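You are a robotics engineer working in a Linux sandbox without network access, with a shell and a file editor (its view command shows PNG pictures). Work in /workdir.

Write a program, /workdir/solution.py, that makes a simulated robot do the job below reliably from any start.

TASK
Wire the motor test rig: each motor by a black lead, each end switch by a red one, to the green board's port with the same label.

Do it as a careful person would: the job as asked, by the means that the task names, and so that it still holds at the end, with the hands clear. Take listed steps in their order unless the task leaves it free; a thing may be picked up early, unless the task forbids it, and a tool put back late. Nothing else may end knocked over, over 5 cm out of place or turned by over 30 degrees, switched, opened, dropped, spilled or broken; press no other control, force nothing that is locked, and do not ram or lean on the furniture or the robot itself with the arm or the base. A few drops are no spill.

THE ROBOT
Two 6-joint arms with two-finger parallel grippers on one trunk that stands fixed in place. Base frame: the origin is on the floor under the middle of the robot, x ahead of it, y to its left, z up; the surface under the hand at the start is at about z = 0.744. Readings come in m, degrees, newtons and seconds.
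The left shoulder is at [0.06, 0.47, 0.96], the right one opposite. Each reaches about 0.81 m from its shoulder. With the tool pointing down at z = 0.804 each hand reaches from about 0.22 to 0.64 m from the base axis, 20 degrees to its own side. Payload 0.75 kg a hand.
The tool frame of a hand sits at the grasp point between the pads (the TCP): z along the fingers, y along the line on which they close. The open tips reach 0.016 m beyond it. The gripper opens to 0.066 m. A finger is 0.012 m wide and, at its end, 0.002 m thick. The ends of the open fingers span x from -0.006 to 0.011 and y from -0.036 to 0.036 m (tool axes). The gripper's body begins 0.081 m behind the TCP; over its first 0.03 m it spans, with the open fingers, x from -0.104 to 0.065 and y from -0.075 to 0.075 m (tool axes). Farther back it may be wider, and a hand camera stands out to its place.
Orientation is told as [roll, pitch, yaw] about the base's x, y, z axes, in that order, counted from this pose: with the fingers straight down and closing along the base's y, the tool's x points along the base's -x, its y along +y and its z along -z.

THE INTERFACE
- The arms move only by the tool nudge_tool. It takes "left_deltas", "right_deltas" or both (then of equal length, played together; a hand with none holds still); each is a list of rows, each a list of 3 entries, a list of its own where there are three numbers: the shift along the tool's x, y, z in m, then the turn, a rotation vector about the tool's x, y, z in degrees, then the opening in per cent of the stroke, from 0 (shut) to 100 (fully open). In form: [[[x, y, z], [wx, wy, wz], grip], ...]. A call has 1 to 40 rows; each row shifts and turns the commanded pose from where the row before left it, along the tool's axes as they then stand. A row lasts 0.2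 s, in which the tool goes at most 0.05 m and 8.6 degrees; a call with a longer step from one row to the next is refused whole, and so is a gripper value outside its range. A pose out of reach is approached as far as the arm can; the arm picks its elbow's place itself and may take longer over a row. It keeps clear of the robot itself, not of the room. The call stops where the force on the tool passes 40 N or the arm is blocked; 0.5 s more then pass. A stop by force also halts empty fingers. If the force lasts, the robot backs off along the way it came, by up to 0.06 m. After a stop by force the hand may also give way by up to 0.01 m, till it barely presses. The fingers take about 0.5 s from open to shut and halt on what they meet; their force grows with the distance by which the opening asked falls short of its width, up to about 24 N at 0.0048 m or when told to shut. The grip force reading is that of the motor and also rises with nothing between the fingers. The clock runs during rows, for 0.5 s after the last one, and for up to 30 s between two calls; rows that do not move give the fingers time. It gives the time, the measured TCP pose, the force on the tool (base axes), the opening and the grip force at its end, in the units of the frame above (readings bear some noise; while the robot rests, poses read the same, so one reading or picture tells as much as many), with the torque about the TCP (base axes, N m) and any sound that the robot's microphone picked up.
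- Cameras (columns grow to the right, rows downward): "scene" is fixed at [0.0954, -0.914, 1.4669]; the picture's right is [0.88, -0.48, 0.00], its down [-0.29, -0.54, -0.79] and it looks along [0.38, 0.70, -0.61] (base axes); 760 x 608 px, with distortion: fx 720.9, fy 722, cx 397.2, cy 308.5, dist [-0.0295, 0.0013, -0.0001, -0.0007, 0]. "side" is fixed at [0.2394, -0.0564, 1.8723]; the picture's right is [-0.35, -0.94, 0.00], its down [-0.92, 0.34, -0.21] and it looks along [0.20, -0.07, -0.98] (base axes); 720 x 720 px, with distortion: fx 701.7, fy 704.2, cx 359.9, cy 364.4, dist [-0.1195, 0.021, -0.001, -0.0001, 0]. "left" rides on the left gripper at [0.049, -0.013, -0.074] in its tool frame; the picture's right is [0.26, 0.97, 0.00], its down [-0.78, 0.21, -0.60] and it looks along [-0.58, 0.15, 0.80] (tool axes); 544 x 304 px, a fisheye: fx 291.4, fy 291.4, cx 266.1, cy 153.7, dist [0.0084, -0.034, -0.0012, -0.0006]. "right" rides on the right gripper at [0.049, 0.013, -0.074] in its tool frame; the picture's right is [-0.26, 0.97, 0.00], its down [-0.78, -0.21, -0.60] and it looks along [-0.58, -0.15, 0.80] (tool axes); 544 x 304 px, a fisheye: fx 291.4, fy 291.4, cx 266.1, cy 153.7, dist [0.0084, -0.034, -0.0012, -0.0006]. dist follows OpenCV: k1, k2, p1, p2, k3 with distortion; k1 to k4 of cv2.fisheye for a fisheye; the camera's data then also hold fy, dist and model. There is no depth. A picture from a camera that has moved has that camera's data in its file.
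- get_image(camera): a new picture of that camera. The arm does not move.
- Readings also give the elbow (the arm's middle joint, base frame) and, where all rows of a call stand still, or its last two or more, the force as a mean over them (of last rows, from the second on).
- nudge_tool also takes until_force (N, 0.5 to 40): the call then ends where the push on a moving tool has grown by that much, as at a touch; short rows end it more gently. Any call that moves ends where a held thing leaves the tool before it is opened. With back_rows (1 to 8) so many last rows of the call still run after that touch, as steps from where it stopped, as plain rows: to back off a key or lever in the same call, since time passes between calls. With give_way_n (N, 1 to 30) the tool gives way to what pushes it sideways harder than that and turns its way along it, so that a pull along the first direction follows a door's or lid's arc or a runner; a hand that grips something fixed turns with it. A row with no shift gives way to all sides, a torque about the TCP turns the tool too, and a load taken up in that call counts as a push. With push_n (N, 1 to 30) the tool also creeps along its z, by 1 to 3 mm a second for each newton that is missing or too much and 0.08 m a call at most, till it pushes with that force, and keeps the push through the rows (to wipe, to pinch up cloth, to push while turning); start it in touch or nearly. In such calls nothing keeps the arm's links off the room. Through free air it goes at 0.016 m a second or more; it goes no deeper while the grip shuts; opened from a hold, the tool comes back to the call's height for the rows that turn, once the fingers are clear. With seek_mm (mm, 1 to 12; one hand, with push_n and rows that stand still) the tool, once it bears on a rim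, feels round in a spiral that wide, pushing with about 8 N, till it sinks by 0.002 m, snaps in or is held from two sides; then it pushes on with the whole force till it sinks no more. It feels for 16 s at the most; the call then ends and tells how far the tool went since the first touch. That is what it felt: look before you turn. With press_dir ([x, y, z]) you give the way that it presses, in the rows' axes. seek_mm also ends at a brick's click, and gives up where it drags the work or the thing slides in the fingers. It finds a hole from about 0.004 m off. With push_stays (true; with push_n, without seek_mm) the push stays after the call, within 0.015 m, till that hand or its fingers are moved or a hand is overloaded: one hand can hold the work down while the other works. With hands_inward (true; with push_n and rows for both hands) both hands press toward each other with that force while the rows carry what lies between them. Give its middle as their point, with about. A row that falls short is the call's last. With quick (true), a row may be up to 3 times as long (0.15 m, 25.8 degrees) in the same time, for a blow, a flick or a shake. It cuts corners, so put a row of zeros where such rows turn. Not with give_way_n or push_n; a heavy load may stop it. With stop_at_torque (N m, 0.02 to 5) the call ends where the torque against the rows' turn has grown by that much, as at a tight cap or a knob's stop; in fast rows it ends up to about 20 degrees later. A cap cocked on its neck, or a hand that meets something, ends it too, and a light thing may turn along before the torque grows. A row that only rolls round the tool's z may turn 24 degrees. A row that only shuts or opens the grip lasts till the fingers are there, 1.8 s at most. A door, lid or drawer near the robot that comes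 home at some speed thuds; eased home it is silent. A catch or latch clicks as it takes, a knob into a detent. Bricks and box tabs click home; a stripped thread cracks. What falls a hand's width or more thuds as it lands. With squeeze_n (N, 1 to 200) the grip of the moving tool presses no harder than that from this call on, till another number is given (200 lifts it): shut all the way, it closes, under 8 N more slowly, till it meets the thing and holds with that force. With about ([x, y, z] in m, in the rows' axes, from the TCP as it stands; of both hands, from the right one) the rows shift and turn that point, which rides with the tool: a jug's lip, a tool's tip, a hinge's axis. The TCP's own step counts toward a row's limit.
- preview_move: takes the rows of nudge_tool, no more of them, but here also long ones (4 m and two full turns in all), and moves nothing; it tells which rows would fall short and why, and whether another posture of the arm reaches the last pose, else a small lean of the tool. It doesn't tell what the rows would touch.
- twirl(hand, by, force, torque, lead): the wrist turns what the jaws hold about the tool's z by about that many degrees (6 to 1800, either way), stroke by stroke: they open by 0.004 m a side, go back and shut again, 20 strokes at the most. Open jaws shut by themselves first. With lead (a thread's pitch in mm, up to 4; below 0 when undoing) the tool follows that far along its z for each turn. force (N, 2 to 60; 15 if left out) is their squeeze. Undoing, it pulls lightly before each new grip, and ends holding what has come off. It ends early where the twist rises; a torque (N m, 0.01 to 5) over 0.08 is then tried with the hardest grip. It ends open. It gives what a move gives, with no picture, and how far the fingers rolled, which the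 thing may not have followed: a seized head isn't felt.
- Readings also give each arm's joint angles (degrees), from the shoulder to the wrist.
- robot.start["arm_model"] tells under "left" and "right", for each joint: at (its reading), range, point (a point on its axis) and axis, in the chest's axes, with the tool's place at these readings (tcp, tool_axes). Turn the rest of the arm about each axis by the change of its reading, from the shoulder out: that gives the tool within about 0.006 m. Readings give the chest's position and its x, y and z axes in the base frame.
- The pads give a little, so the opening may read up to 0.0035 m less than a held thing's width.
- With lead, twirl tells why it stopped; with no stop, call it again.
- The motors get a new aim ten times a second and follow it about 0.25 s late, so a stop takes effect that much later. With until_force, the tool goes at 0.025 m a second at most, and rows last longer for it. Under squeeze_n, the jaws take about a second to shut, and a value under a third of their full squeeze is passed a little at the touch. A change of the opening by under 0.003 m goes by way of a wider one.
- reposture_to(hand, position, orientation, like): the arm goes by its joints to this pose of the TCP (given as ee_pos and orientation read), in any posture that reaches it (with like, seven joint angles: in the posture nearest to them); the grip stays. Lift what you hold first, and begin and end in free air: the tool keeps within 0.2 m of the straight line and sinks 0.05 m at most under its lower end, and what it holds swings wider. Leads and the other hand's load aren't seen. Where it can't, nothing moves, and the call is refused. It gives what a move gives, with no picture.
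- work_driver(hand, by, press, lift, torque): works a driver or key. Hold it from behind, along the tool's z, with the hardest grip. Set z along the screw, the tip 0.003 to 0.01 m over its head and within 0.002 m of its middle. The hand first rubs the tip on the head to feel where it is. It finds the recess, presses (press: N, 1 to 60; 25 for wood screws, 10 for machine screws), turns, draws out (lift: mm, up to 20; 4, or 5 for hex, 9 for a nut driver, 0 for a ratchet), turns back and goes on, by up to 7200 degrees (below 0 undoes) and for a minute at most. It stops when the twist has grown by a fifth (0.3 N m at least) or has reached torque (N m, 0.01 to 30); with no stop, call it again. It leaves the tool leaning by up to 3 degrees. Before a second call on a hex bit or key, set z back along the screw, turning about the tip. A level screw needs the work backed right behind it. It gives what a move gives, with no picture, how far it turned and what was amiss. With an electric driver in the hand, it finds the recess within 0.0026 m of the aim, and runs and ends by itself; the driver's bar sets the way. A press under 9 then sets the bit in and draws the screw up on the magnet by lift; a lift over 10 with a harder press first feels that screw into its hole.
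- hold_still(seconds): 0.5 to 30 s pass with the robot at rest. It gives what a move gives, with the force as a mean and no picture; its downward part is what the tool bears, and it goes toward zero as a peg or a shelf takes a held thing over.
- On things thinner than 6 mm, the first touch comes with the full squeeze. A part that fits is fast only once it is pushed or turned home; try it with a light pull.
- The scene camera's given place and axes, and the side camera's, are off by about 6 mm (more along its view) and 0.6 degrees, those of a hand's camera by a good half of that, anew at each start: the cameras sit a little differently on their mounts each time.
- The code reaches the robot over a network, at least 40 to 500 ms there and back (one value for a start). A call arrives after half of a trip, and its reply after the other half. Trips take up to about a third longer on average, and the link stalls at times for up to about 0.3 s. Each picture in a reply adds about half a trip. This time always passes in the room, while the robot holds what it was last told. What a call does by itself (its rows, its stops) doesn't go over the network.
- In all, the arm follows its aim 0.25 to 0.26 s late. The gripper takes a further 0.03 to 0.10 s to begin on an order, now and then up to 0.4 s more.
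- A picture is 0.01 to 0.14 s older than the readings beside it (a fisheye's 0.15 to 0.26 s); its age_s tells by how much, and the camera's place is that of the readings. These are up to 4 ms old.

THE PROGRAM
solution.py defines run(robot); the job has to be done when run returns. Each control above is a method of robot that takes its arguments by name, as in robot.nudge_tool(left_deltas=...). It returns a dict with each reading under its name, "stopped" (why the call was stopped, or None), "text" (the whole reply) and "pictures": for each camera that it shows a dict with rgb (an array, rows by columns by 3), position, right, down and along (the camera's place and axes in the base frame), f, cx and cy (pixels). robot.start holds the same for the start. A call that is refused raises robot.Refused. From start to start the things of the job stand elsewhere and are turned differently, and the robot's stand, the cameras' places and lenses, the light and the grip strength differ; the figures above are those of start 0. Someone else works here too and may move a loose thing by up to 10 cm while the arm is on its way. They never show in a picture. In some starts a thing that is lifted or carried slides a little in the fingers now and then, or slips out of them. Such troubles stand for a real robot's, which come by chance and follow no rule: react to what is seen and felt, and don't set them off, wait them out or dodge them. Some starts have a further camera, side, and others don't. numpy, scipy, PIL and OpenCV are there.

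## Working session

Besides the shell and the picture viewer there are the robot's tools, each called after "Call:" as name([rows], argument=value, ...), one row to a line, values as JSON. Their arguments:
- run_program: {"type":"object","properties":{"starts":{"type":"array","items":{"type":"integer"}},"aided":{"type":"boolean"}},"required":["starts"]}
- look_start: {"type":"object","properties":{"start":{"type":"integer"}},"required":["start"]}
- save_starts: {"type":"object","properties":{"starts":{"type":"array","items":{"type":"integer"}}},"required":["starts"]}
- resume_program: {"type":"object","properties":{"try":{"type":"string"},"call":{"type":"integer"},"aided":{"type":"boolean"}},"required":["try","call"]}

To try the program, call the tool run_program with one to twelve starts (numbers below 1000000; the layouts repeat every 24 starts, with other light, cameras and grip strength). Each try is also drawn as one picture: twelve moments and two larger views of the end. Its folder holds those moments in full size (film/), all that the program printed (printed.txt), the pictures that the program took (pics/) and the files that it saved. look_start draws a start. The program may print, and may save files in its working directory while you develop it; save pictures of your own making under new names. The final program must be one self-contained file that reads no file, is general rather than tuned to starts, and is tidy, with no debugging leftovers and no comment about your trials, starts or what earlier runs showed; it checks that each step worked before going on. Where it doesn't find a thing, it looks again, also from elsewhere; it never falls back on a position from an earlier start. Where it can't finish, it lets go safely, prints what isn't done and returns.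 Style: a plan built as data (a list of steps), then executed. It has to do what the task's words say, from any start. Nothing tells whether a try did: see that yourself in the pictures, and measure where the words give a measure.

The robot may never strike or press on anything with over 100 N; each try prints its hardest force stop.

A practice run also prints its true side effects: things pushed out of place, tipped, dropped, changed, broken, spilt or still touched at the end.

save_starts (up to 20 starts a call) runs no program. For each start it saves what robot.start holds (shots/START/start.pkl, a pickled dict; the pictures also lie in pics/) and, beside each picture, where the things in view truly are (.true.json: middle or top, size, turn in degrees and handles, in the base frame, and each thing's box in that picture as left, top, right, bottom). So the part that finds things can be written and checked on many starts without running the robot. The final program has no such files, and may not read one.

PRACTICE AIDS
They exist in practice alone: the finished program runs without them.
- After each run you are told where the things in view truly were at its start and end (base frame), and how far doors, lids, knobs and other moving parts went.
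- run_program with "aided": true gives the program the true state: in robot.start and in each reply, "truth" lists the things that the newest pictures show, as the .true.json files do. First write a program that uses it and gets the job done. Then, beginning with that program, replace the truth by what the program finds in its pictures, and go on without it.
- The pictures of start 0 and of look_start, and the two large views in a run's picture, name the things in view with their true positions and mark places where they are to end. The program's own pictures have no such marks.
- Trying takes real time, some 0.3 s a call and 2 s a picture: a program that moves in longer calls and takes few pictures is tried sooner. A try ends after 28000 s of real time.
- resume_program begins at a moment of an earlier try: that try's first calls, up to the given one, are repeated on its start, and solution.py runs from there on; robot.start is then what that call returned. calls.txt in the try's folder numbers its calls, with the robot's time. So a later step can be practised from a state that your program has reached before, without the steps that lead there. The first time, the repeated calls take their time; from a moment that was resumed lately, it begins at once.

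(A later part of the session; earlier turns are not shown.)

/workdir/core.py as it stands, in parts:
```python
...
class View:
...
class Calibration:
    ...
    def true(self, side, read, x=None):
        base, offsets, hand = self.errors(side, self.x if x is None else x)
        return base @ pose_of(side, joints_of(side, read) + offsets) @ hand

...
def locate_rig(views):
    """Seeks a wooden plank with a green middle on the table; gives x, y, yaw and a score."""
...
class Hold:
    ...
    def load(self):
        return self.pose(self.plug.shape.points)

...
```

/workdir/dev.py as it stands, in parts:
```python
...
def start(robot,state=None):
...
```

```bash
cd /workdir; cat dev.py exp.py off.py stats.py ed.py build.sh solution.py; nproc; free -g; ls runs | tail -30
```

```text
"""dev harness: logs to log.txt, pictures with fits, state pickles for resume"""
import sys,time,pickle,os,traceback,functools
import numpy as np, cv2, core
from core import *
np.set_printoptions(precision=1,suppress=True,linewidth=220)
LOG=None; ST=dict(n=0,last=None,fits=[],depth=0,t=0,truth=None,t0=time.time())
def log(*a):
    global LOG
    if LOG is None: LOG=open('log.txt','w',buffering=1)
    print(*a,file=LOG)
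def fmt(x):
    if isinstance(x,Pose): n=x.R[:,2]; return f'P{x.p*1000}b{np.degrees(np.arctan2(n[0],n[2])):.0f}'
    if isinstance(x,Plug):
        n=x.pose.R[:,2]; return f"{'B' if x.wide else 'r'}{'e'*x.shape.on_edge}{CAL[0].rig().inv(x.middle)*1000}h{np.degrees(np.arctan2(n[1],n[0])):.0f}"
    if isinstance(x,Arm): return x.side
    if isinstance(x,Grasp): return f'G{x.args}'
    if isinstance(x,(tuple,list)): return '('+','.join(fmt(y) for y in x)+')'
    if isinstance(x,float): return f'{x:.3g}'
    if isinstance(x,np.ndarray): return 'arr'
    return str(x)
CAL=[None]; LIMIT=[4200]
class Spy:
    def __init__(s,robot): s.robot=robot; s.start=robot.start; s.Refused=robot.Refused
    def __getattr__(s,name):
        if name.startswith('__'): raise AttributeError(name)
        def f(**k):
            if time.time()-ST['t0']>LIMIT[0] and name!='get_image': raise RuntimeError('watchdog')
            r=getattr(s.robot,name)(**k); ST['n']+=1; ST['truth']=r.get('truth') or ST['truth']; ST['t']=r.get('t',ST['t'])
            if r.get('heard') or r.get('stopped'): log(f"  ! #{ST['n']} {name} heard={r.get('heard')} stopped={str(r.get('stopped')).replace('it sank and bears again, or is held from two sides; the commanded pose is now t','sank').replace('stopped in ','')[:70]}",*[v for a,v in r.items() if 'went since' in a and 'stopped' not in a])
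            if name in('nudge_tool','reposture_to'):
                h=k.get('hand') or ('left' if 'left_deltas' in k else 'right')
                log(f"    #{ST['n']}",name[:3],h[0],len(k.get(h+'_deltas',[])),{a:b for a,b in k.items() if a in('push_n','squeeze_n','seek_mm')} or '',r[h+'_ee_pos'],r[h+'_orientation'],'F',r[h+'_wrist_force'],'op',r[h+'_opening'],'q',r[h+'_joint angles'][4:],'t',r['t'])
            return r
        return f
def flush():
    if ST['last']:
        n,v=ST['last']; cv2.imwrite(f'p{n:03d}.png',v.rgb[...,::-1]); im=cv2.resize(v.rgb,None,fx=2,fy=2,interpolation=cv2.INTER_CUBIC)
        for f in ST['fits']:
            for u,g,sh in zip(f.u,f.good,f.shown):
                if sh: cv2.circle(im,tuple(int(x) for x in np.round((u+.5)*2-.5)),1,(0,255,255) if g else (255,0,255),-1)
        if ST['fits']: cv2.imwrite(f'd{n:03d}.jpg',im[...,::-1])
        pickle.dump(slim(v),open(f'p{n:03d}.pkl','wb'))
    ST['last']=None; ST['fits']=[]
def slim(v): return dict(pose=v.pose,tool=v.tool,f=v.f,c=v.c,k=v.k,fingers=np.packbits(v.fingers),rig=CAL[0].rig(),truth=ST['truth'],n=v.n)
def loadview(d,n):
    s=pickle.load(open(f'{d}/p{n:03d}.pkl','rb')); rgb=cv2.imread(f'{d}/p{n:03d}.png')[...,::-1].copy(); R=s['pose'].R
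    v=View(dict(rgb=rgb,right=R[:,0],down=R[:,1],along=R[:,2],position=s['pose'].p,f=s['f'][0],fy=s['f'][1],cx=s['c'][0],cy=s['c'][1],dist=s['k'][:4],model='fisheye'))
    v.tool=s['tool']; v.fingers=np.unpackbits(s['fingers']).reshape(rgb.shape[:2]); v.blocked=np.maximum(v.rim,cv2.dilate(v.fingers,np.ones((5,5)))); v.rigpose=s['rig']; v.truth=s['truth']; v.n=n
    return v
def truth_near(p):
    c=[t for t in ST['truth'] or [] if 'plug' in t['name']]
    if not c: return ''
    t=min(c,key=lambda t:np.linalg.norm(np.array(t['centre'])-p)); return f"TRUE d{(np.array(t['centre'])-p)*1000} yaw {t['yaw']} tilt {t['tilt']}"
def ortho(S,step=0.001,x0=-0.1,x1=0.34,y0=-0.56,y1=0.56):
    g=plane_grid(x0,x1,y0,y1,0.004,step); P=S.rig(g); im=np.zeros(g.shape,np.float32); best=np.full(g.shape[:2],9.)
    for v in S.views:
        u=v.project(P); d=np.where(v.shows(u),np.linalg.norm(P-v.pose.p,axis=-1),9); m=d<best; im[m]=v.sample(u,v.rgb.astype(np.float32))[m]; best=np.minimum(best,d)
    im=np.ascontiguousarray(im[::-1,::-1].astype(np.uint8))
    def px(Q):
        q=S.rig.inv(Q); return np.round(np.stack([(y1-q[...,1])/step,(x1-q[...,0])/step],-1)).astype(np.int32)
    for k,p in enumerate(S.plugs):
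        c=(0,255,255) if p.wide else (255,255,0)
        cv2.line(im,tuple(px(p.middle)),tuple(px(p.pose([0,0,0.02]))),(0,0,255),1); cv2.putText(im,f'{k} {p.score:.2f}',tuple(px(p.middle)+[-20,-12]),0,0.4,c,1)
        for q in p.lead: cv2.circle(im,tuple(px(q)),1,tuple(int(x) for x in np.random.default_rng(min(k,S.plugs.index(p.mate)) if p.mate in S.plugs else k+50).integers(80,255,3)),-1)
    return im
def hook():
    def wrap(owner,name,after):
        f=getattr(owner,name)
        @functools.wraps(f)
        def g(*a,**k):
            r=f(*a,**k); after(r,*a); return r
        setattr(owner,name,g)
    def looked(v,arm,*a):
        flush(); v.n=ST['n']; ST['last']=(ST['n'],v)
        log(f"    #{ST['n']} look {arm.side[0]}",v.rig and f'{v.rig.count} {v.rig.share:.2f} s{v.rig.strain:.0f} {v.rig.moved[:3]*1000}','pinch',CAL[0].rig().inv(v.tool(PINCH))*1000)
    wrap(Arm,'look',looked)
    def inhand(f,v,shape,guess,*a):
        ST['fits'].append(f); h=v.tool.inv@f.pose; log(f"   held#{v.n} b{np.degrees(np.arctan2(h.R[0,2],h.R[2,2])):.0f} pinch{h.inv(PINCH)[::2]*1000} sc {f.score:.2f}",'EDGE'*shape.on_edge,f"(guess b{np.degrees(np.arctan2(guess.R[0,2],guess.R[2,2])):.0f} {guess.inv(PINCH)[::2]*1000})")
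    wrap(core,'plug_in_hand',inhand)
    def atrest(f,v,shape,guess,*a):
        ST['fits'].append(f); log(f'   rest#{v.n} {fmt(Plug(f.pose,f.model))} tilt{f.pose.R[2,1:]*57.3} moved{(f.pose.p-guess.p)*1000} sc {f.score:.2f}')
    wrap(core,'plug_at_rest',atrest)
    def paired(r,S,wide,port=None,*a):
        if port is not None: log('   ranked',fmt(S.ranked[:3]))
    wrap(Survey,'pair',paired)
    def surveyed(r,S,*a):
        log(f"   survey s{ST['n']:03d} plugs {len(S.plugs)} mated {sum(p.mate is not None for p in S.plugs)} wall {S.wall:.3f} minscore {min([p.score for p in S.plugs],default=0):.2f} norig {sum(v.rig is None for v in S.views)}"); cv2.imwrite(f"s{ST['n']:03d}.jpg",ortho(S)[...,::-1])
        pickle.dump(dict(views=[v.n for v in S.views],plugs=[(p.pose,p.wide) for p in S.plugs]),open(f"s{ST['n']:03d}.pkl",'wb'))
    wrap(Survey,'lead_points',surveyed)
    wrap(core,'break_in',lambda r,v,lead,c: log(f'   break#{v.n} at{CAL[0].rig().inv(c)[:2]*1000} from{CAL[0].rig().inv(lead[0])[:2]*1000} {r:.2f}'))
    wrap(core,'slot_lightness',lambda r,v,rig,port: r is not None and r<0.75 and log(f'   slot#{v.n} {port} {r:.2f}'))
    ml=core.match_labels
    def labels(views,rig):
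        r=ml(views,rig); log('   hues',len(views),np.array([np.degrees(np.angle(label_hue(views,rig,l))) for l in LABELS]),r)
        return r or (len(views)>3 and [(10,5),(11,4),(6,0),(7,2),(8,1),(9,3)])
    core.match_labels=labels
    for g in STRAIGHT_GRASPS+MOVING_GRASPS:
        z=lying(0)@g.R; g.args=f"{'S' if g.straight else 'M'} z{z[:,2]*57.3} tw{g.twist} sp{g.spare*1000:.0f}"
    for name in 'advance choose way_to_take_ pick pivot_pose set_upright plug_in set_down read_labels check_ports draw_out press_home'.split():
        def make(name,f):
            def g(self,*a):
                if name=='advance':
                    pickle.dump({k:v for k,v in self.__dict__.items() if k not in('robot','arms')}|dict(arms={s:{k:v for k,v in x.__dict__.items() if k!='robot'} for s,x in self.arms.items()}),open(f"st{ST['n']:03d}.pkl",'wb'))
                if name not in('choose','pivot_pose'): log(f"> #{ST['n']} {name}{fmt(a[:1] if name=='plug_in' else a)}",f"t={ST['t']:.0f} real={time.time()-ST['t0']:.0f} filled={sorted(self.filled)}" if name=='advance' else '')
                try: r=f(self,*a)
                except Trouble as e: log(f"< #{ST['n']} {name} TROUBLE {e}"); raise
                if r is not None: log(f"< {name} {fmt(r)}")
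                if name=='pick': log('   grasp',self.hold.arm.side,fmt(self.hold.grasp),'op',self.hold.arm.opening)
                if name=='check_ports': log('   filled',sorted(self.filled))
                if name=='read_labels': log('   links',self.links)
                return r
            return g
        if hasattr(Job,name): setattr(Job,name,make(name,getattr(Job,name)))
def start(robot,state=None):
    hook(); r=Spy(robot)
    if state:
        r.start=robot.hold_still(seconds=0.5); ST['n']=int(state[-7:-4])+1
    job=Job(r)
    if state:
        d=pickle.load(open(state,'rb'))
        for s,x in d.pop('arms').items(): job.arms[s].__dict__.update(x)
        job.__dict__.update(d)
    CAL[0]=job.calibration
    return job
def finish(job):
    flush()
    for c in ('scene','side'):
        try: cv2.imwrite(f'end_{c}.jpg',job.robot.get_image(camera=c)['pictures'][c]['rgb'][...,::-1])
        except Exception: pass
    print('filled',len(job.filled),f"t={ST['t']:.0f} real={time.time()-ST['t0']:.0f} cpu={time.process_time():.0f}")
def play(robot,plan,state=None,spare=4):
    import threading; t=threading.Timer(LIMIT[0]+200,lambda: os._exit(3)); t.daemon=True; t.start()
    job=start(robot,state); job.spare_goes=spare; core.print=log
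    try:
        for name,*args in plan: getattr(job,name)(*args)
    except Exception: log(traceback.format_exc()); print(traceback.format_exc()[-300:])
    finish(job)
"""experiments from a resumed moment"""
import dev, core, cv2, numpy as np, threading, os
from core import *
from dev import log
def crop(job,name,centre,size=0.22,cams=('scene','side')):
    ims=[]
    for c in cams:
        try: v=View(job.robot.get_image(camera=c)['pictures'][c])
        except Exception: continue
        u=v.project(job.rig(centre)); r=int(size*v.f[0]/np.linalg.norm(v.pose.p-job.rig(centre)))
        im=cv2.getRectSubPix(np.ascontiguousarray(v.rgb),(2*r,int(1.4*r)),tuple(float(x) for x in u)); cv2.imwrite(f'{name}_{c}.png',cv2.resize(im,(560,392),interpolation=cv2.INTER_CUBIC)[...,::-1])
def begin(robot,state):
    t=threading.Timer(1500,lambda: os._exit(3)); t.daemon=True; t.start()
    job=dev.start(robot,state); core.print=log
    for a in job.arms.values(): a.note(job.robot.start); a.aim,a.adrift=a.read,True
    return job
def holding(job,side,wide,swing,z=-0.015):
    arm=job.arms[side]; R=about(1,swing); plug=Plug(arm.pose@Pose(R,PINCH-R@[0,0,z]),SHAPES[wide,False])
    arm.grip=0; job.hold=Hold(arm,plug,STRAIGHT_GRASPS[0]); job.parked={s:s!=side for s in SIDES}
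    job.look_at_held(0.004,8); return arm,job.hold
"""offline restore of a job + survey from a run dir"""
import sys,pickle,glob,numpy as np
sys.path.insert(0,'/workdir')
import dev,core
from core import *
class Dummy: pass
def restore(d,sn):
    st=max(f for f in glob.glob(d+'/st[0-9]*.pkl') if int(f.split('/st')[-1][:-4])<=sn) if True else None
    st=sorted((int(f.split('/st')[-1][:-4]),f) for f in glob.glob(d+'/st[0-9]*.pkl') if int(f.split('/st')[-1][:-4])<=sn)[-1][1]
    D=pickle.load(open(st,'rb')); job=Job.__new__(Job); job.arms={}
    for s,x in D.pop('arms').items():
        a=Arm.__new__(Arm); a.__dict__.update(x); job.arms[s]=a
    job.__dict__.update(D); dev.CAL[0]=job.calibration
    views=[dev.loadview(d,n) for n in pickle.load(open(f'{d}/s{sn:03d}.pkl','rb'))['views']]
    return job,views
def survey(job,views):
    tether=next((p for p in sorted(job.filled) if job.partner[p] not in job.filled),None)
    S=Survey(views,job.rig,job.wall,job.filled); plug=None if tether is None else S.pair(WIDE[tether],tether,job.bystanders)
    for w in {False,True}-{None if tether is None else WIDE[tether]}: S.pair(w)
    job.room=Room(job.rig,job.wall,job.filled,job.arches,S.plugs,S.lead_points(0.083,0.105))
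    return S,plug,tether
import re,sys,glob
for d in sys.argv[1:]:
  for f in sorted(glob.glob(f'runs/{d}*/log.txt')):
    L=open(f).read().split('\n'); print('==',f)
    cur=''
    for l in L:
        if l.startswith('> ') and 'pick(' in l:
            if cur: print(cur)
            m=re.search(r'#(\d+) pick\((\w+)\[(.*)\]h(-?\d+),(\d+)',l); v=[float(x) for x in m[3].split()]
            cur=f'#{m[1]} {m[2]}{v[0]:.0f},{v[1]:.0f} h{m[4]}>{m[5]}'
        elif l.startswith('   grasp'): cur+=' '+l.split()[1][0].upper()+l.split()[2][1]
        elif l.startswith('   held#'):
            m=re.search(r'b(-?\d+) pinch\[(.*?)\] sc (\S+)',l); v=[float(x) for x in m[2].split()]; cur+=f' {m[1]}/{-v[1]:.0f}/{m[3][2:]}'
        elif l.startswith('< pivot_pose'): cur+=' P'+l.split(',')[1][:-1]
        elif 'plug_in(' in l: cur+=' IN'
        elif 'set_down(' in l: cur+=' DOWN'
        elif l.startswith('  !'):
            m=re.search(r'#(\d+) \S+ heard=(.*) stopped=(.*)',l); w=re.search(r'\[(.*)\]',m[3])
            cur+=' '+(m[2].upper()+'#'+m[1] if m[2] not in('None','snap') else 'snap' if m[2]=='snap' else 'MISS' if w else 'STOP:'+m[3][:40])+(str([round(float(x)*1000) for x in w[1].split(',')]).replace(' ','') if w else '')
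        elif 'TROUBLE' in l and ('advance' in l): cur+=' !'+l.split('TROUBLE')[1]
    print(cur)
def sub(f,*pairs):
    f='/workdir/'+f; s=open(f).read()
    for a,b in zip(pairs[::2],pairs[1::2]):
        assert s.count(a)==1,(f,a,s.count(a)); s=s.replace(a,b)
    open(f,'w').write(s)
def cut(f,start,end,new):
    f='/workdir/'+f; s=open(f).read(); assert s.count(start)==1,(start,s.count(start)); i=s.index(start); j=s.index(end,i+1) if end else len(s)
    open(f,'w').write(s[:i]+new+s[j:])
cd /workdir; cat parts/p*.py > core.py; python3 -m pyflakes core.py 2>/dev/null | head; cd /tmp; python3 -c "import runpy; runpy.run_path('/workdir/solution.py')['run']" && echo ok
import sys; sys.path.insert(0,"/workdir")
from exp import *
def run(robot):
    job=begin(robot,'/workdir/runs/021_start7/st074.pkl')
    arm,hold=holding(job,'right',True,68,-0.018)
    port,lean=3,38
    ahead=job.rig.R[:,0]
    tilt=hold.swing-lean
    over=lambda h,x=0.0: job.rig@Pose(tool(0,-tilt),PORTS[port]+[x,0,h])@Pose(p=[0,0,-NOSE])@hold.pose.inv
    def tell(w):
        v=arm.look(); f=plug_in_hand(v,hold.plug.shape,hold.pose,0.002,12) if w=='x' else None
        log('==',w,'tip',(job.rig.inv(v.tool(hold.tip))-PORTS[port])*1000,'pinch',(job.rig.inv(v.tool(PINCH))-PORTS[port])*1000,'kin',(job.rig.inv(arm.pose(PINCH))-PORTS[port])*1000)
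    job.travel(arm,over(0.03,-0.02)); job.look_at_held(0.002,4); tilt=hold.swing-lean
    crop(job,'e0',[0.0,-0.12,0.06],0.16)
    arm.settle(over(0.004,0.001),tries=1); tell('near')
    arm.settle(over(0.002,0.001),within=0.001,tries=3,point=hold.tip); tell('over')
    down=(-UP@arm.aim.R).tolist()
    arm.go(rest=6,push_n=2,press_dir=down); tell('pressed')
    arm.go(squeeze_n=5,rest=2)
    gap=job.rig.inv(arm.pose(PINCH))[0]-PORTS[port,0]
    arm.shift(-ahead*gap/2,step=0.002,rest=1,push_n=2,press_dir=down); tell('half')
    gap=job.rig.inv(arm.pose(PINCH))[0]-PORTS[port,0]
    arm.shift(-ahead*(gap+0.001),step=0.002,rest=1,push_n=2,press_dir=down); tell('full')
    crop(job,'e1',[0.0,-0.12,0.06],0.16)
    arm.go(squeeze_n=200,rest=3)
    arm.go(rest=5,push_n=14,seek_mm=4,press_dir=down); tell('seek')
    job.let_go(0.027,-arm.pose.R[:,2]); tell('off')
    crop(job,'e2',[0.0,-0.12,0.06],0.16)
2
               total        used        free      shared  buff/cache   available
Mem:               3           0           3           0           0           3
Swap:              0           0           0
017_start2
019_start12
019_start13
019_start14
019_start16
019_start17
019_start20
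019_start21
019_start22
019_start3
020_start0
020_start1
020_start2
020_start3
020_start4
020_start5
021_start0
021_start1
021_start11
021_start14
021_start17
021_start22
021_start3
021_start4
021_start6
021_start7
021_start8
021_start9
022_start7
023_start7
```

```bash
cd /workdir; ls runs/023_start7 runs/020_start1 | head -60; ls v | tail -20; python3 stats.py 021_start1 | head -70
```

```text
runs/020_start1:
calls.txt
d053.jpg
d055.jpg
d059.jpg
d061.jpg
d071.jpg
d074.jpg
d103.jpg
d105.jpg
d110.jpg
d112.jpg
d122.jpg
d125.jpg
d157.jpg
d159.jpg
d163.jpg
d165.jpg
d173.jpg
d176.jpg
d204.jpg
d206.jpg
d210.jpg
d212.jpg
d220.jpg
d223.jpg
d254.jpg
d256.jpg
d260.jpg
d262.jpg
d272.jpg
d275.jpg
d305.jpg
d307.jpg
d312.jpg
d314.jpg
d322.jpg
d325.jpg
d357.jpg
d359.jpg
d364.jpg
d366.jpg
d377.jpg
d380.jpg
d408.jpg
d410.jpg
d417.jpg
d419.jpg
d430.jpg
d433.jpg
d463.jpg
d465.jpg
d469.jpg
d471.jpg
d480.jpg
d483.jpg
d511.jpg
d513.jpg
d517.jpg
d519.jpg
o0.png
o1.png
o10.png
o11.png
o12.png
o13.png
o14.png
o16.png
o17.png
o2.png
o20.png
o21.png
o22.png
o3.png
o4.png
o5.png
o6.png
o7.png
o8.png
o9.png
== runs/021_start1/log.txt
#51 r154,-258 h-113>11 RS 61/18/77 P-0.15 64/18/72 9/14/62 IN 8/16/52 snap[-3,-3,-7]
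#105 r213,5 h37>4 RS 61/16/76 P0.03 64/16/78 11/14/66 IN 9/15/62 snap[0,-1,-6]
#160 B218,-438 h-99>9 RS 62/17/81 P-0.3 61/17/68 11/15/60 IN 10/15/64 snap[-2,1,-7]
#210 B216,-118 h43>3 RS 67/17/78 P-0.14 67/17/69 11/13/60 IN POP#232 14/13/63 snap[0,0,-4]
#272 B-27,-253 h-18>9 ! the plug can't be reached
#289 B-27,-253 h-16>9 ! the plug can't be reached
#306 B-27,-253 h-17>9 ! the plug can't be reached
#323 B-27,-253 h-16>9 ! the plug can't be reached
== runs/021_start11/log.txt
#39 r114,324 h88>10 LS 62/16/80 P0.17 65/16/78 11/14/65 IN 10/14/60 snap[-3,1,-7]
#90 r93,-17 h-99>5 RM DOWN
#119 r127,27 h-98>5 LS 62/18/76 P-0.02 63/18/80 6/14/57 IN 6/14/66 snap[-3,2,-7]
#169 B201,436 h86>6 LS 64/16/80 P0.29 66/16/76 14/13/58 IN 15/14/66 snap[-3,1,-7]
#223 B148,68 h-82>0 LS 62/17/81 P0.1 61/16/77 8/14/70 IN 7/13/69 10/12/60 snap[-2,3,-7]
#288 r98,-359 h-95>11 RS 62/16/79 P-0.15 63/16/71 11/14/61 IN 11/14/53 snap[0,0,-5]
#341 r126,18 h90>4 RS 62/19/81 P0.02 61/18/77 19/14/61 IN 20/15/64 snap[0,-3,-6] POP#376
#407 r-58,117 h38>10 LM DOWN
#437 r126,121 h9>10 LS 58/17/78 P0.14 60/18/80 3/14/70 IN POP#460 4/15/69 7/14/73 11/13/71 snap[0,0,-4] POP#501 ! the lead's other plug isn't found
== runs/021_start14/log.txt
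#44 B155,-438 h-98>9 RS 61/18/75 P-0.28 60/17/72 15/15/54 IN 15/16/57 snap[0,0,-6]
#94 B169,-84 h73>3 RS 59/19/77 P-0.08 61/19/73 6/15/64 IN 6/14/68 snap[0,0,-5]
#147 B96,407 h107>6 LS 63/15/73 P0.29 64/15/71 10/13/50 IN 8/13/56 snap[-2,2,-6]
#197 B191,115 h-54>0 DOWN ! the fingers hold no plug
#226 B238,113 h-63>0 LS 62/18/78 P0.08 59/17/64 -0/12/61 IN -0/12/69 snap[-2,3,-6]
#276 r148,420 h86>10 LS 61/16/74 P0.16 61/16/70 10/12/54 IN 11/12/55 snap[-2,3,-7]
#326 r116,68 h-110>5 RM DOWN
#357 r121,-56 h-84>5 RS 51/14/75 P-0.02 52/14/71 30/13/57 IN 38/13/60 snap[-4,-4,-7]
#413 r130,-4 h78>4 RS 63/17/75 P0.02 62/17/69 15/14/53 IN 15/15/65 snap[-4,-5,-7]
#464 r115,-167 h-112>11 RS 60/16/76 P-0.15 63/16/68 29/16/43 14/11/46 IN 28/15/40 56/15/53 59/15/41 81/6/45 59/15/43 76/6/44 58/15/39 79/6/48 DOWN ! the plug sits badly in the fingers
#545 r146,-204 h-103>11 RS 60/10/66 P-0.15 63/10/60 23/8/51 IN 23/7/54 snap[-3,0,-7]
#599 B216,-429 h-103>8 RS 62/16/74 P-0.18 61/16/66 18/14/53 IN 15/13/51 snap[0,0,-5] ! the lead's other plug isn't found ! the lead's other plug isn't found
== runs/021_start17/log.txt
#51 B236,-451 h-84>9 RS 63/16/79 P-0.29 64/16/76 19/14/66 IN 20/14/59 21/13/55 snap[-2,1,-6]
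#113 B40,-108 h138>3 RS 60/18/78 P-0.08 61/19/78 9/17/67 IN 8/16/70 snap[0,0,-6]
#168 B227,413 h71>6 LS 66/17/83 P0.29 66/16/79 10/13/57 IN 15/14/63 snap[-2,2,-7]
#219 B93,48 h-95>0 RS 63/17/78 P0.15 64/17/80 15/16/67 IN POP#244 18/16/70 snap[0,0,-4] ! the lead's other plug isn't found ! the lead's other plug isn't found ! the lead's other plug isn't found ! the lead's other plug isn't found
```

View /workdir/start0/pics/000_scene.png

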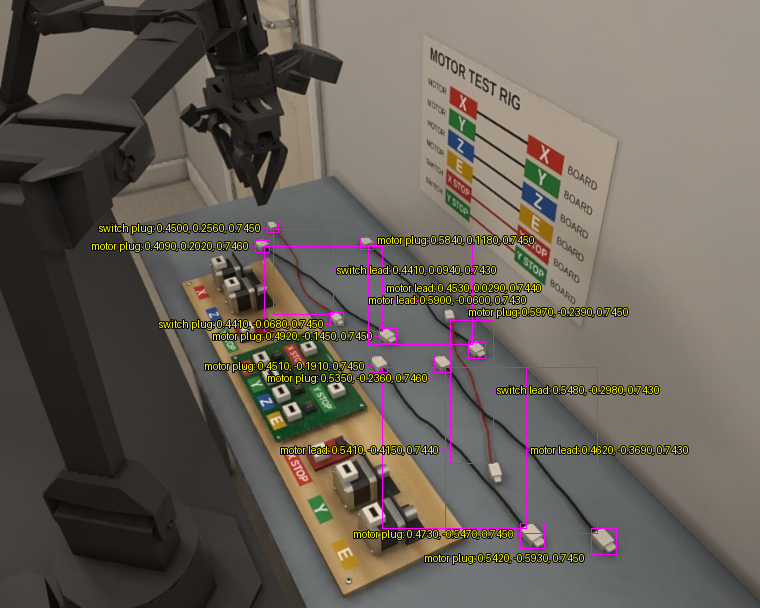

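```bash
cd /workdir; grep -h "stopped=" runs/02[01]*/log.txt | sed 's/.*stopped=//' | cut -c1-50 | sed 's/[0-9]\+/N/g' | sort | uniq -c | sort -rn | head; grep -h "heard=" runs/02[01]*/log.txt | sed 's/.*heard=//; s/ stopped.*//' | sort | uniq -c; grep -h "advance" runs/020_start1/log.txt | head -14; cat runs/020_start1/printed.txt | tail -3;  cat runs/021_start14/printed.txt | tail -3; python3 - <<'E'
import pickle
s=pickle.load(open('shots/0/start.pkl','rb'))
for j in s['arm_model']['right']['joints'] if isinstance(s['arm_model']['right'],dict) and 'joints' in s['arm_model']['right'] else [s['arm_model']['right']]: print(j)
E
sed -n '/#105 pick/,/#160 pick/p' runs/021_start1/log.txt | cut -c1-190
```

```text
     62 row N (right hand): sankhe measured one [-N.N, 
     34 None
     33 row N (left hand): sankhe measured one [-N.N, N
     19 row N (right hand): sankhe measured one [N.N, -
     14 row N (right hand): sankhe measured one [N.N, N
      8 row N (left hand): sankhe measured one [N.N, N.
      6 row N (right hand): sankhe measured one [-N.N, -
      3 row N (left hand): sankhe measured one [-N.N, -
      2 row N (left hand): sankhe measured one [N.N, N.N
      1 row N (right hand): the held thing left the tool; 
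      7 None
     30 pop
      1 pop, pop
    146 snap
      2 thud
      1 thud, thud
> #30 advance() t=78 real=90 filled=[]
> #82 advance() t=184 real=258 filled=[11]
> #134 advance() t=293 real=436 filled=[4, 11]
> #183 advance() t=396 real=585 filled=[4, 8, 11]
> #231 advance() t=494 real=752 filled=[1, 4, 8, 11]
> #284 advance() t=608 real=924 filled=[1, 4, 8, 9, 11]
> #334 advance() t=708 real=1085 filled=[1, 3, 4, 8, 9, 11]
> #387 advance() t=810 real=1249 filled=[1, 2, 3, 4, 8, 9, 11]
> #442 advance() t=921 real=1429 filled=[1, 2, 3, 4, 7, 8, 9, 11]
> #490 advance() t=1015 real=1624 filled=[1, 2, 3, 4, 5, 7, 8, 9, 11]
< #572 advance TROUBLE the plug doesn't snap into the port
> #572 advance() t=1212 real=2021 filled=[1, 2, 3, 4, 5, 7, 8, 9, 11]
> #632 advance() t=1336 real=2292 filled=[1, 2, 3, 4, 5, 7, 8, 9, 10, 11]
> #666 advance() t=1404 real=2388 filled=[1, 2, 3, 4, 5, 7, 8, 9, 10, 11]
core.Trouble: too many goes have failed

filled 10 t=1584 real=2579 cpu=224
core.Trouble: too many goes have failed

filled 9 t=1494 real=2073 cpu=311
{'at': [49.53, 2.22, 0.0, 81.47, -0.04, 97.33, 49.38], 'range': [[-175.0, 175.0], [-104.0, 70.0], [0.0, 0.0], [2.0, 178.0], [-175.0, 175.0], [-105.0, 126.0], [-175.0, 175.0]], 'point': [[0.06, -0.47, -0.048], [0.06, -0.47, 0.0], [0.06, -0.47, 0.0], [0.1062, -0.4159, 0.2975], [0.2352, -0.2647, 0.3194], [0.2997, -0.1891, 0.3304], [0.2986, -0.1905, 0.2257]], 'axis': [[0.0, 0.0, 1.0], [-0.7607, 0.6491, 0.0], [0.0, 0.0, 0.0], [-0.7607, 0.6491, 0.0], [0.6452, 0.7561, 0.1098], [-0.7607, 0.6492, -0.0007], [-0.011, -0.0141, -0.9998]], 'slides': [False, False, False, False, False, False, False], 'tcp': [0.2976, -0.1919, 0.1307], 'tool_axes': [[-0.9999, -0.0015, 0.0103], [-0.0017, 0.9999, -0.0141], [-0.0103, -0.0141, -0.9998]]}
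> #105 pick(r[213.    4.7   6.5]h37,4) 
    #106 nud l 16  [0.2797, 0.5204, 1.0576] [2.5, 1.3, 1.3] F [2.0, 0.2, 0.9] op 0.066 q [-2.7, 90.9, -9.3] t 249.3
    #107 nud r 27  [0.5678, -0.2255, 0.8182] [8.9, 28.0, -135.2] F [-2.4, -1.4, 0.6] op 0.0452 q [1.1, 24.7, 162.1] t 255.5
    #108 look r None pinch [204.7  -2.3  61.5]
   rest#108 r[213.5   5.8   5.1]h39 tilt[0.4 1.4] moved[ 0.3  1.4 -1. ] sc 0.84
    #109 nud r 6  [0.5695, -0.2236, 0.7692] [4.9, 29.8, -135.5] F [-3.0, -0.4, 1.6] op 0.0452 q [16.9, 18.8, 146.1] t 258.0
    #110 look r None pinch [206.8   1.8  14.3]
   rest#110 r[212.5   6.5   5. ]h39 tilt[-1.1  0.6] moved[-1.   0.8 -0.2] sc 0.80
    #111 nud r 3  [0.5703, -0.2237, 0.7571] [3.2, 29.7, -136.1] F [-5.7, -2.8, 4.3] op 0.0211 q [22.0, 19.2, 141.1] t 259.8
    #112 nud r 4  [0.5717, -0.2245, 0.757] [3.0, 29.8, -136.2] F [-4.5, -1.7, 2.2] op 0.0122 q [22.6, 19.3, 140.5] t 261.4
    #113 nud r 5  [0.5698, -0.2254, 0.7882] [2.7, 28.7, -136.0] F [2.3, 0.7, -2.0] op 0.0122 q [18.1, 24.2, 144.9] t 263.1
   grasp right GS z[ 26.9  -0.  -50.6] tw0 sp8 op 0.0122
    #114 look r None pinch [206.9   1.7  34.1]
   held#114 b61 pinch[ -2.3 -15.8] sc 0.76  (guess b62 [ -1.3 -15.5])
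> #114 set_upright(4) 
< pivot_pose (20,0.03)
    #115 nud r 27  [0.4755, -0.1841, 0.8147] [0.4, -23.6, 3.3] F [0.0, 0.6, 1.1] op 0.0122 q [-24.7, 33.8, 55.0] t 269.8
    #116 look r 51 0.98 s1 [-0.4  0.6 -0.4] pinch [105.7  28.9  54. ]
   held#116 b64 pinch[ -1.5 -15.9] sc 0.78  (guess b61 [ -2.3 -15.8])
    #117 nud r 4  [0.4713, -0.1831, 0.7828] [-0.1, -23.0, 4.1] F [0.8, 0.4, 1.5] op 0.0122 q [-27.1, 30.5, 57.7] t 271.7
    #118 nud r 2  [0.4724, -0.181, 0.7814] [0.1, -23.0, 4.4] F [0.7, 0.4, 0.6] op 0.0122 q [-26.9, 30.2, 57.2] t 272.8
    #119 nud r 8 {'push_n': 2} [0.474, -0.1801, 0.7768] [0.3, -23.5, 4.3] F [-1.8, -2.1, 4.7] op 0.0122 q [-28.0, 29.2, 58.3] t 275.0
    #120 nud r 5  [0.4724, -0.1802, 0.7768] [0.7, -23.8, 3.8] F [3.9, 2.4, 4.9] op 0.0122 q [-28.7, 28.6, 59.7] t 276.6
    #121 nud r 2 {'squeeze_n': 5} [0.4719, -0.1804, 0.7768] [0.8, -23.8, 3.6] F [3.2, 2.3, 3.1] op 0.0125 q [-28.8, 28.4, 60.0] t 277.7
    #122 nud r 18  [0.448, -0.1848, 0.7841] [0.1, -23.0, 3.9] F [5.9, 2.8, -0.8] op 0.0125 q [-29.8, 28.8, 62.4] t 282.0
    #123 nud r 2  [0.4469, -0.1848, 0.7842] [0.1, -23.0, 3.9] F [5.3, 2.7, -1.5] op 0.0125 q [-29.9, 28.8, 62.6] t 283.0
    #124 nud r 3 {'squeeze_n': 200} [0.4467, -0.1851, 0.7846] [0.0, -23.0, 3.9] F [5.2, 1.1, -1.3] op 0.012 q [-29.8, 29.0, 62.5] t 284.3
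    #125 nud r 6  [0.4588, -0.1833, 0.8155] [-0.7, -21.7, 4.5] F [-0.4, 0.0, -2.3] op 0.012 q [-23.2, 35.6, 53.9] t 286.1
    #126 look r 76 0.88 s0 [0.2 0.3 0.3] pinch [88.1 30.5 54.9]
   held#126 b11 pinch[  1.4 -14.4] sc 0.66  (guess b14 [  1.6 -12.3])
> #126 plug_in(4) 
    #127 rep r 0  [0.4594, -0.1836, 0.8161] [-0.9, -21.8, 4.6] F [-0.9, -0.5, 0.1] op 0.012 q [-23.6, 35.7, 54.1] t 287.5
    #128 nud r 6  [0.3959, -0.1674, 0.8286] [-1.2, -13.9, 3.6] F [2.2, 2.0, -0.6] op 0.012 q [-15.0, 43.7, 53.1] t 289.4
    #129 look r 233 0.88 s1 [0.2 0.1 0.1] pinch [21.5 48.2 69.3]
   held#129 b9 pinch[  2.1 -15. ] sc 0.62  (guess b11 [  1.4 -14.4])
    #130 nud r 4  [0.3951, -0.1634, 0.8132] [-0.1, -14.2, 3.8] F [1.2, 0.3, 0.9] op 0.012 q [-15.1, 40.3, 53.6] t 291.3
    #131 nud r 4  [0.4141, -0.164, 0.8136] [-0.7, -14.0, 3.2] F [-2.5, -1.8, 0.6] op 0.012 q [-14.5, 42.5, 51.8] t 292.7
    #132 look r 167 0.80 s0 [-0.   0.  -0.1] pinch [40.1 51.8 54.4]
    #133 nud r 2  [0.4154, -0.1644, 0.8134] [-0.6, -14.0, 3.6] F [0.7, 0.4, 0.1] op 0.012 q [-14.3, 42.3, 51.0] t 294.2
    #134 nud r 2  [0.4157, -0.1645, 0.8134] [-0.6, -14.1, 3.7] F [-0.3, -0.2, 0.0] op 0.012 q [-14.4, 42.2, 51.0] t 295.2
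    #135 nud r 2  [0.4142, -0.1639, 0.8124] [-0.6, -14.1, 3.6] F [1.2, 1.1, 0.1] op 0.012 q [-14.6, 42.1, 51.4] t 296.3
  ! #136 nudge_tool heard=snap stopped=row 5 (right hand): sankhe measured one [0.0001, -0.0007, -0.006]
    #136 nud r 5 {'push_n': 14, 'seek_mm': 4} [0.4143, -0.1638, 0.8016] [-0.8, -14.8, 3.6] F [-1.1, -0.9, 3.0] op 0.0121 q [-16.2, 40.1, 53.3] t 302.0
    #137 nud r 3 {'squeeze_n': 200} [0.4138, -0.1641, 0.8015] [-0.9, -14.6, 3.5] F [-0.8, -0.1, 1.0] op 0.0228 q [-16.0, 40.3, 53.2] t 303.3
    #138 nud r 5  [0.4058, -0.1654, 0.8458] [-1.1, -14.7, 3.4] F [3.0, 2.9, -0.1] op 0.0228 q [-14.8, 46.3, 52.0] t 305.0
    #139 nud r 2  [0.4252, -0.1647, 0.8666] [-0.8, -14.9, 3.8] F [-2.5, -2.4, 0.8] op 0.0228 q [-13.4, 50.0, 48.1] t 306.0
> #139 advance() t=306 real=462 filled=[4, 11]
    #140 rep r 0  [0.4254, -0.1643, 0.8663] [-0.8, -14.9, 3.9] F [1.6, 1.1, 0.8] op 0.0228 q [-13.3, 49.9, 48.0] t 306.9
    #141 nud r 11  [0.3659, -0.0162, 0.9771] [-0.6, 4.1, -0.8] F [-3.0, -5.4, -2.2] op 0.0655 q [3.2, 104.3, 56.3] t 309.8
    #142 look r 635 0.84 s0 [0.2 0.  0. ] pinch [-13.4 204.  222. ]
    #143 nud r 9  [0.3784, -0.1545, 0.9714] [-2.1, 6.1, 0.5] F [4.1, 2.8, 0.8] op 0.0655 q [2.7, 87.7, 42.7] t 312.6
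    #144 look r 648 0.85 s0 [ 0.2  0.1 -0.2] pinch [ -4.3  68.9 217.8]
    #145 nud r 9  [0.3793, -0.2939, 0.9768] [-3.0, 6.1, 0.7] F [2.8, 1.3, -0.3] op 0.0655 q [0.3, 82.3, 27.7] t 315.5
    #146 look r 474 0.85 s0 [ 0.1 -0.2  0. ] pinch [ -4.3 -66.3 223. ]
    #147 nud r 9  [0.3774, -0.4329, 0.9788] [-4.1, 7.1, 0.8] F [3.0, 1.2, 0.7] op 0.0655 q [-3.1, 81.4, 8.2] t 318.4
    #148 look r 325 0.83 s0 [-0.2  0.2 -0.2] pinch [  -5.1 -201.2  224.4]
    #149 nud r 9  [0.3728, -0.5703, 0.9804] [-5.0, 8.7, 0.8] F [-3.0, 1.4, -1.1] op 0.0655 q [-7.1, 81.5, -13.3] t 321.2
    #150 look r 203 0.84 s0 [ 0.1 -0.1  0.3] pinch [  -7.  -335.2  223.8]
    #151 nud r 9  [0.3705, -0.7041, 0.9838] [-5.3, 10.4, 0.3] F [-3.2, 2.2, -1.0] op 0.0655 q [-10.2, 83.8, -31.0] t 324.1
    #152 look r 90 0.83 s0 [ 0.  -0.1  0.4] pinch [  -6.7 -467.7  225. ]
    #153 nud r 12  [0.2876, -0.5249, 1.0535] [-5.2, -1.8, 1.3] F [2.8, -0.5, 1.2] op 0.0655 q [-4.8, 86.5, -10.5] t 327.6
    #154 nud l 21  [0.3848, 0.1139, 0.9835] [3.4, 9.0, 1.0] F [-3.4, 4.6, -1.9] op 0.066 q [4.3, 98.6, 46.9] t 332.6
    #155 look l 153 0.80 s0 [-0.1 -0.2 -0. ] pinch [  0.1 342.1 229.8]
    #156 nud l 9  [0.3836, 0.2446, 0.981] [3.4, 10.0, 0.7] F [3.6, -2.9, 0.3] op 0.066 q [2.8, 89.2, 33.6] t 335.4
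    #157 look l 73 0.95 s0 [-0.3  0.4 -0. ] pinch [ -0.9 471.3 225.9]
   survey s157 plugs 10 mated 10 wall 0.320 minscore 0.76 norig 0
    #158 nud l 16  [0.2804, 0.5217, 1.057] [2.3, 1.4, 1.3] F [2.3, 0.5, 1.7] op 0.066 q [-2.5, 90.8, -9.7] t 351.3
    #159 nud r 33  [0.5277, -0.1017, 0.8725] [-1.6, 33.7, 151.8] F [-2.1, -2.7, -0.4] op 0.0655 q [-34.9, 69.1, -92.8] t 358.7
    #160 look r 60 0.83 s4 [1.2 1.  0.6] pinch [162.9 106.5 111.6]
   break#160 at[154.6 125.4] from[162.7 243.9] 0.10
   break#160 at[154.6 125.4] from[202.8 273.1] 1.21
< choose (B[ 218.3 -437.8    6.4]h-99,9)
> #160 pick(B[ 218.3 -437.8    6.4]h-99,9) 
```

```bash
cd /workdir; cat > lay.py <<'E'
import pickle,json,glob,numpy as np,cv2
from core import *
out={}
for n in range(24):
    s=pickle.load(open(f'shots/{n}/start.pkl','rb'))
    x,y,yaw,sc=locate_rig([View(p) for p in s['pictures'].values()])
    things={}
    for f in glob.glob(f'shots/{n}/**/*.true.json',recursive=True):
        d=json.load(open(f)); d=d if isinstance(d,list) else d.get('things',d)
        for t in d: things[(t['name'],tuple(t['centre']))]=t
    out[n]=(x,y,yaw,list(things.values()))
    print(n,round(x,3),round(y,3),yaw,round(sc,2),len(things),'side' in s['pictures'])
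pickle.dump(out,open('layouts.pkl','wb'))
print(out[0][3][:3])
E
python3 lay.py
```

```text
0 0.326 -0.18 0.0 0.36 16 True
1 0.378 -0.236 0.0 0.26 16 True
2 0.326 -0.128 0.0 0.34 16 True
3 0.33 -0.1 0.0 0.29 16 True
4 0.326 0.02 0.0 0.27 16 True
5 0.382 -0.228 0.0 0.36 16 True
6 0.33 -0.184 0.0 0.19 16 True
7 0.334 -0.088 -1.5 0.28 16 True
8 0.326 0.024 0.0 0.27 16 True
9 0.334 -0.18 0.0 0.32 16 True
10 0.33 -0.128 0.0 0.32 16 True
11 0.33 0.02 0.0 0.28 16 True
12 0.374 -0.228 0.0 0.31 16 True
13 0.33 -0.128 0.0 0.3 16 True
14 0.33 -0.072 0.0 0.23 16 True
15 0.322 0.02 0.0 0.24 16 True
16 0.326 -0.228 0.0 0.31 16 True
17 0.326 -0.24 0.0 0.32 16 True
18 0.382 -0.18 0.0 0.29 16 True
19 0.322 -0.132 0.0 0.29 16 True
20 0.334 0.012 0.0 0.25 16 True
21 0.33 -0.236 0.0 0.27 16 True
22 0.374 -0.128 0.0 0.36 16 True
23 0.318 0.02 0.0 0.35 16 True
[{'name': 'motor lead', 'centre': [0.453, 0.029, 0.744], 'corners': [[0.412, 0.19, 0.746], [0.49, -0.133, 0.745], [0.49, -0.133, 0.745], [0.412, 0.19, 0.746]], 'top_z': 0.746, 'box': [167, 86, 365, 106]}, {'name': 'motor plug', 'centre': [0.409, 0.202, 0.746], 'size': [0.017, 0.011, 0.027], 'yaw': 13.0, 'tilt': 90, 'foot_top_z': [0.74, 0.751], 'box': [362, 97, 385, 114]}, {'name': 'motor plug', 'centre': [0.492, -0.145, 0.745], 'size': [0.017, 0.011, 0.027], 'yaw': 10.0, 'tilt': 90, 'foot_top_z': [0.74, 0.751]}]
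```

```bash
cd /workdir; grep -n -B6 -A3 "held thing\|thud" runs/02[01]*/log.txt | cut -c1-200 | head -60; cat > lay2.py <<'E'
import pickle,numpy as np,cv2
L=pickle.load(open('layouts.pkl','rb'))
ims=[]
for n,(x,y,yaw,T) in L.items():
    im=np.full((150,440,3),235,np.uint8)
    px=lambda p:(int(220-(p[1]-y)*400),int(135-(p[0]-x)*400))
    cv2.rectangle(im,px((x+.08,y+.33)),px((x-.08,y-.33)),(150,200,220),-1); cv2.line(im,px((x+.322,y+.6)),px((x+.322,y-.6)),(0,0,0),1)
    for yy in(.285,.215,.142,.06,.02):
        for s in(1,-1): cv2.circle(im,px((x-.02,y+s*yy)),2,(0,0,0),-1)
    for t in T:
        c=(0,0,220) if 'switch' in t['name'] else (30,30,30)
        if 'lead' in t['name']: cv2.line(im,px(t['corners'][0]),px(t['corners'][1]),c,1,cv2.LINE_AA)
        else: cv2.circle(im,px(t['centre']),3,c,1)
    cv2.putText(im,f'{n} ({x:.2f},{y:.2f})',(2,145),0,0.4,(200,0,0),1)
    ims.append(np.pad(im,((1,1),(1,1),(0,0))))
cv2.imwrite('v/lay.png',np.vstack([np.hstack(ims[i:i+3]) for i in range(0,24,3)]))
E
python3 lay2.py
```

```text
runs/020_start1/log.txt-831-    #641 look r 272 0.70 s0 [-0.2  0.  -0.3] pinch [  -4.8 -200.8  223.5]
runs/020_start1/log.txt-832-    #642 nud r 9  [0.3736, -0.5701, 0.9812] [-5.2, 8.7, 0.9] F [-2.3, 1.0, -0.6] op 0.0659 q [-7.3, 81.6, -13.1] t 1351.1
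runs/020_start1/log.txt-833-    #643 look r 167 0.70 s0 [ 0.1 -0.   0.4] pinch [  -6.2 -335.   224.7]
runs/020_start1/log.txt-834-    #644 nud r 9  [0.3702, -0.705, 0.9843] [-5.7, 10.5, 0.4] F [-3.1, 2.2, -0.7] op 0.0659 q [-10.5, 83.7, -31.1] t 1353.9
runs/020_start1/log.txt-835-    #645 look r 73 0.68 s0 [ 0.  -0.4  0.1] pinch [  -6.5 -468.8  225.5]
runs/020_start1/log.txt-836-    #646 nud r 12  [0.2876, -0.5248, 1.0539] [-5.2, -1.5, 1.2] F [2.4, -1.3, 1.5] op 0.0659 q [-4.9, 86.9, -10.4] t 1357.3
runs/020_start1/log.txt:837:  ! #647 nudge_tool heard=thud, thud stopped=None
runs/020_start1/log.txt-838-    #647 nud l 21  [0.3896, 0.114, 0.9756] [2.6, 10.5, 2.2] F [-3.1, 2.8, -1.6] op 0.066 q [5.9, 98.2, 47.1] t 1362.3
runs/020_start1/log.txt-839-    #648 look l 139 0.78 s0 [-0.1 -0.   0. ] pinch [  4.7 341.7 222. ]
runs/020_start1/log.txt-840-    #649 nud l 9  [0.3859, 0.2466, 0.9709] [2.7, 11.5, 2.0] F [3.7, -2.0, 1.0] op 0.066 q [4.2, 88.5, 33.4] t 1365.2
--
runs/021_start3/log.txt-354-   rest#274 r[  70.1 -101.3   13.5]h-2 tilt[-4.7  0.3] moved[ 0.   1.  -1.3] sc 0.78
runs/021_start3/log.txt-355-    #275 nud r 5  [0.3766, -0.1755, 0.7889] [-14.5, 21.8, 168.7] F [0.9, 0.4, 1.4] op 0.0449 q [-41.2, 15.8, -85.9] t 575.7
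runs/021_start3/log.txt-356-    #276 look r 91 0.68 s1 [0.4 0.3 0.4] pinch [  63.3 -101.    36. ]
runs/021_start3/log.txt-357-   rest#276 r[  70.  -101.1   13.4]h-3 tilt[-5.6  0.4] moved[-0.2 -0.  -0.1] sc 0.73
runs/021_start3/log.txt-358-    #277 nud r 3  [0.3754, -0.1742, 0.7681] [-14.8, 21.5, 169.2] F [-0.4, -0.4, 1.9] op 0.0246 q [-49.1, 12.8, -78.1] t 577.5
runs/021_start3/log.txt-359-    #278 nud r 4  [0.3764, -0.1755, 0.7699] [-14.8, 21.4, 168.6] F [-3.3, -4.2, 10.8] op 0.0123 q [-48.4, 13.2, -78.5] t 579.1
runs/021_start3/log.txt:360:  ! #279 nudge_tool heard=None stopped=row 4 (right hand): the held thing left the tool; the commanded pose i
runs/021_start3/log.txt-361-    #279 nud r 5  [0.3763, -0.18, 0.7803] [-13.9, 21.1, 168.9] F [-0.5, -0.8, 1.6] op 0.0 q [-41.2, 15.1, -86.3] t 580.4
runs/021_start3/log.txt-362-< #279 pick TROUBLE the fingers hold no plug
runs/021_start3/log.txt-363-    #280 nud r 3 {'squeeze_n': 200} [0.3762, -0.1789, 0.7798] [-14.1, 21.1, 169.0] F [-0.1, -0.9, 0.6] op 0.0358 q [-41.2, 14.7, -86.3] t 581.9
--
runs/021_start6/log.txt-781-    #605 nud r 9  [0.3277, -0.2423, 0.9752] [-1.0, 7.8, -0.9] F [2.2, 1.7, 0.6] op 0.0659 q [4.2, 81.2, 38.0] t 1264.7
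runs/021_start6/log.txt-782-    #606 look r 447 0.74 s0 [-0.1 -0.4  0.1] pinch [ -4.  -66.2 222.7]
runs/021_start6/log.txt-783-    #607 nud r 9  [0.3275, -0.3809, 0.9791] [-1.4, 7.8, -1.1] F [1.7, 1.4, 0.2] op 0.0659 q [1.2, 80.8, 18.3] t 1267.5
runs/021_start6/log.txt-784-    #608 look r 332 0.76 s0 [-0.4  0.2 -0.1] pinch [  -4.6 -201.9  225.4]
runs/021_start6/log.txt-785-    #609 nud r 9  [0.3239, -0.5193, 0.9809] [-2.4, 8.3, -1.2] F [-1.6, 0.5, -0.8] op 0.0659 q [-3.4, 81.1, -6.4] t 1270.3
runs/021_start6/log.txt-786-    #610 look r 166 0.62 s0 [-0.  -0.2  0.4] pinch [  -7.  -336.8  225.4]
runs/021_start6/log.txt:787:  ! #611 nudge_tool heard=thud stopped=None
runs/021_start6/log.txt-788-    #611 nud r 9  [0.3228, -0.6559, 0.9814] [-2.9, 9.2, -1.0] F [-1.9, 2.1, -1.0] op 0.0659 q [-7.2, 80.7, -28.5] t 1273.1
runs/021_start6/log.txt-789-    #612 look r 80 0.64 s1 [ 0.2 -0.5  0.2] pinch [  -6.4 -471.2  224.6]
runs/021_start6/log.txt-790-   survey s612 plugs 5 mated 4 wall 0.320 minscore 0.66 norig 0
--
runs/021_start9/log.txt-850-    #657 nud l 9  [0.3883, 0.217, 0.9346] [-0.5, 10.0, 2.0] F [3.2, -1.8, -0.1] op 0.0657 q [6.5, 80.0, 35.0] t 1328.9
runs/021_start9/log.txt-851-    #658 look l 32 0.89 s0 [ 0.   0.2 -0. ] pinch [ 57.6 400.  180.5]
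runs/021_start9/log.txt-852-   survey s658 plugs 2 mated 2 wall 0.320 minscore 0.84 norig 0
runs/021_start9/log.txt-853-< choose (B[221.2  43.9   6. ]h-99,2)
runs/021_start9/log.txt-854-> #658 pick(B[221.2  43.9   6. ]h-99,2) 
runs/021_start9/log.txt-855-    #659 nud l 17  [0.2851, 0.5137, 1.0539] [0.1, -0.9, 1.5] F [1.9, -0.9, 1.0] op 0.0657 q [0.0, 88.5, -9.6] t 1341.0
runs/021_start9/log.txt:856:  ! #660 nudge_tool heard=thud stopped=None
runs/021_start9/log.txt-857-    #660 nud r 24  [0.5447, -0.147, 0.8258] [-1.4, 3.3, -104.0] F [1.8, 0.7, 0.5] op 0.045 q [3.4, 78.3, 135.8] t 1346.5
runs/021_start9/log.txt-858-    #661 look r 67 0.71 s2 [ 0.8  0.6 -0.1] pinch [221.7  41.6  67.1]
runs/021_start9/log.txt-859-   rest#661 B[220.7  44.6   5.8]h-99 tilt[-0.7  0.5] moved[-0.4  0.7 -0.3] sc 0.78
```

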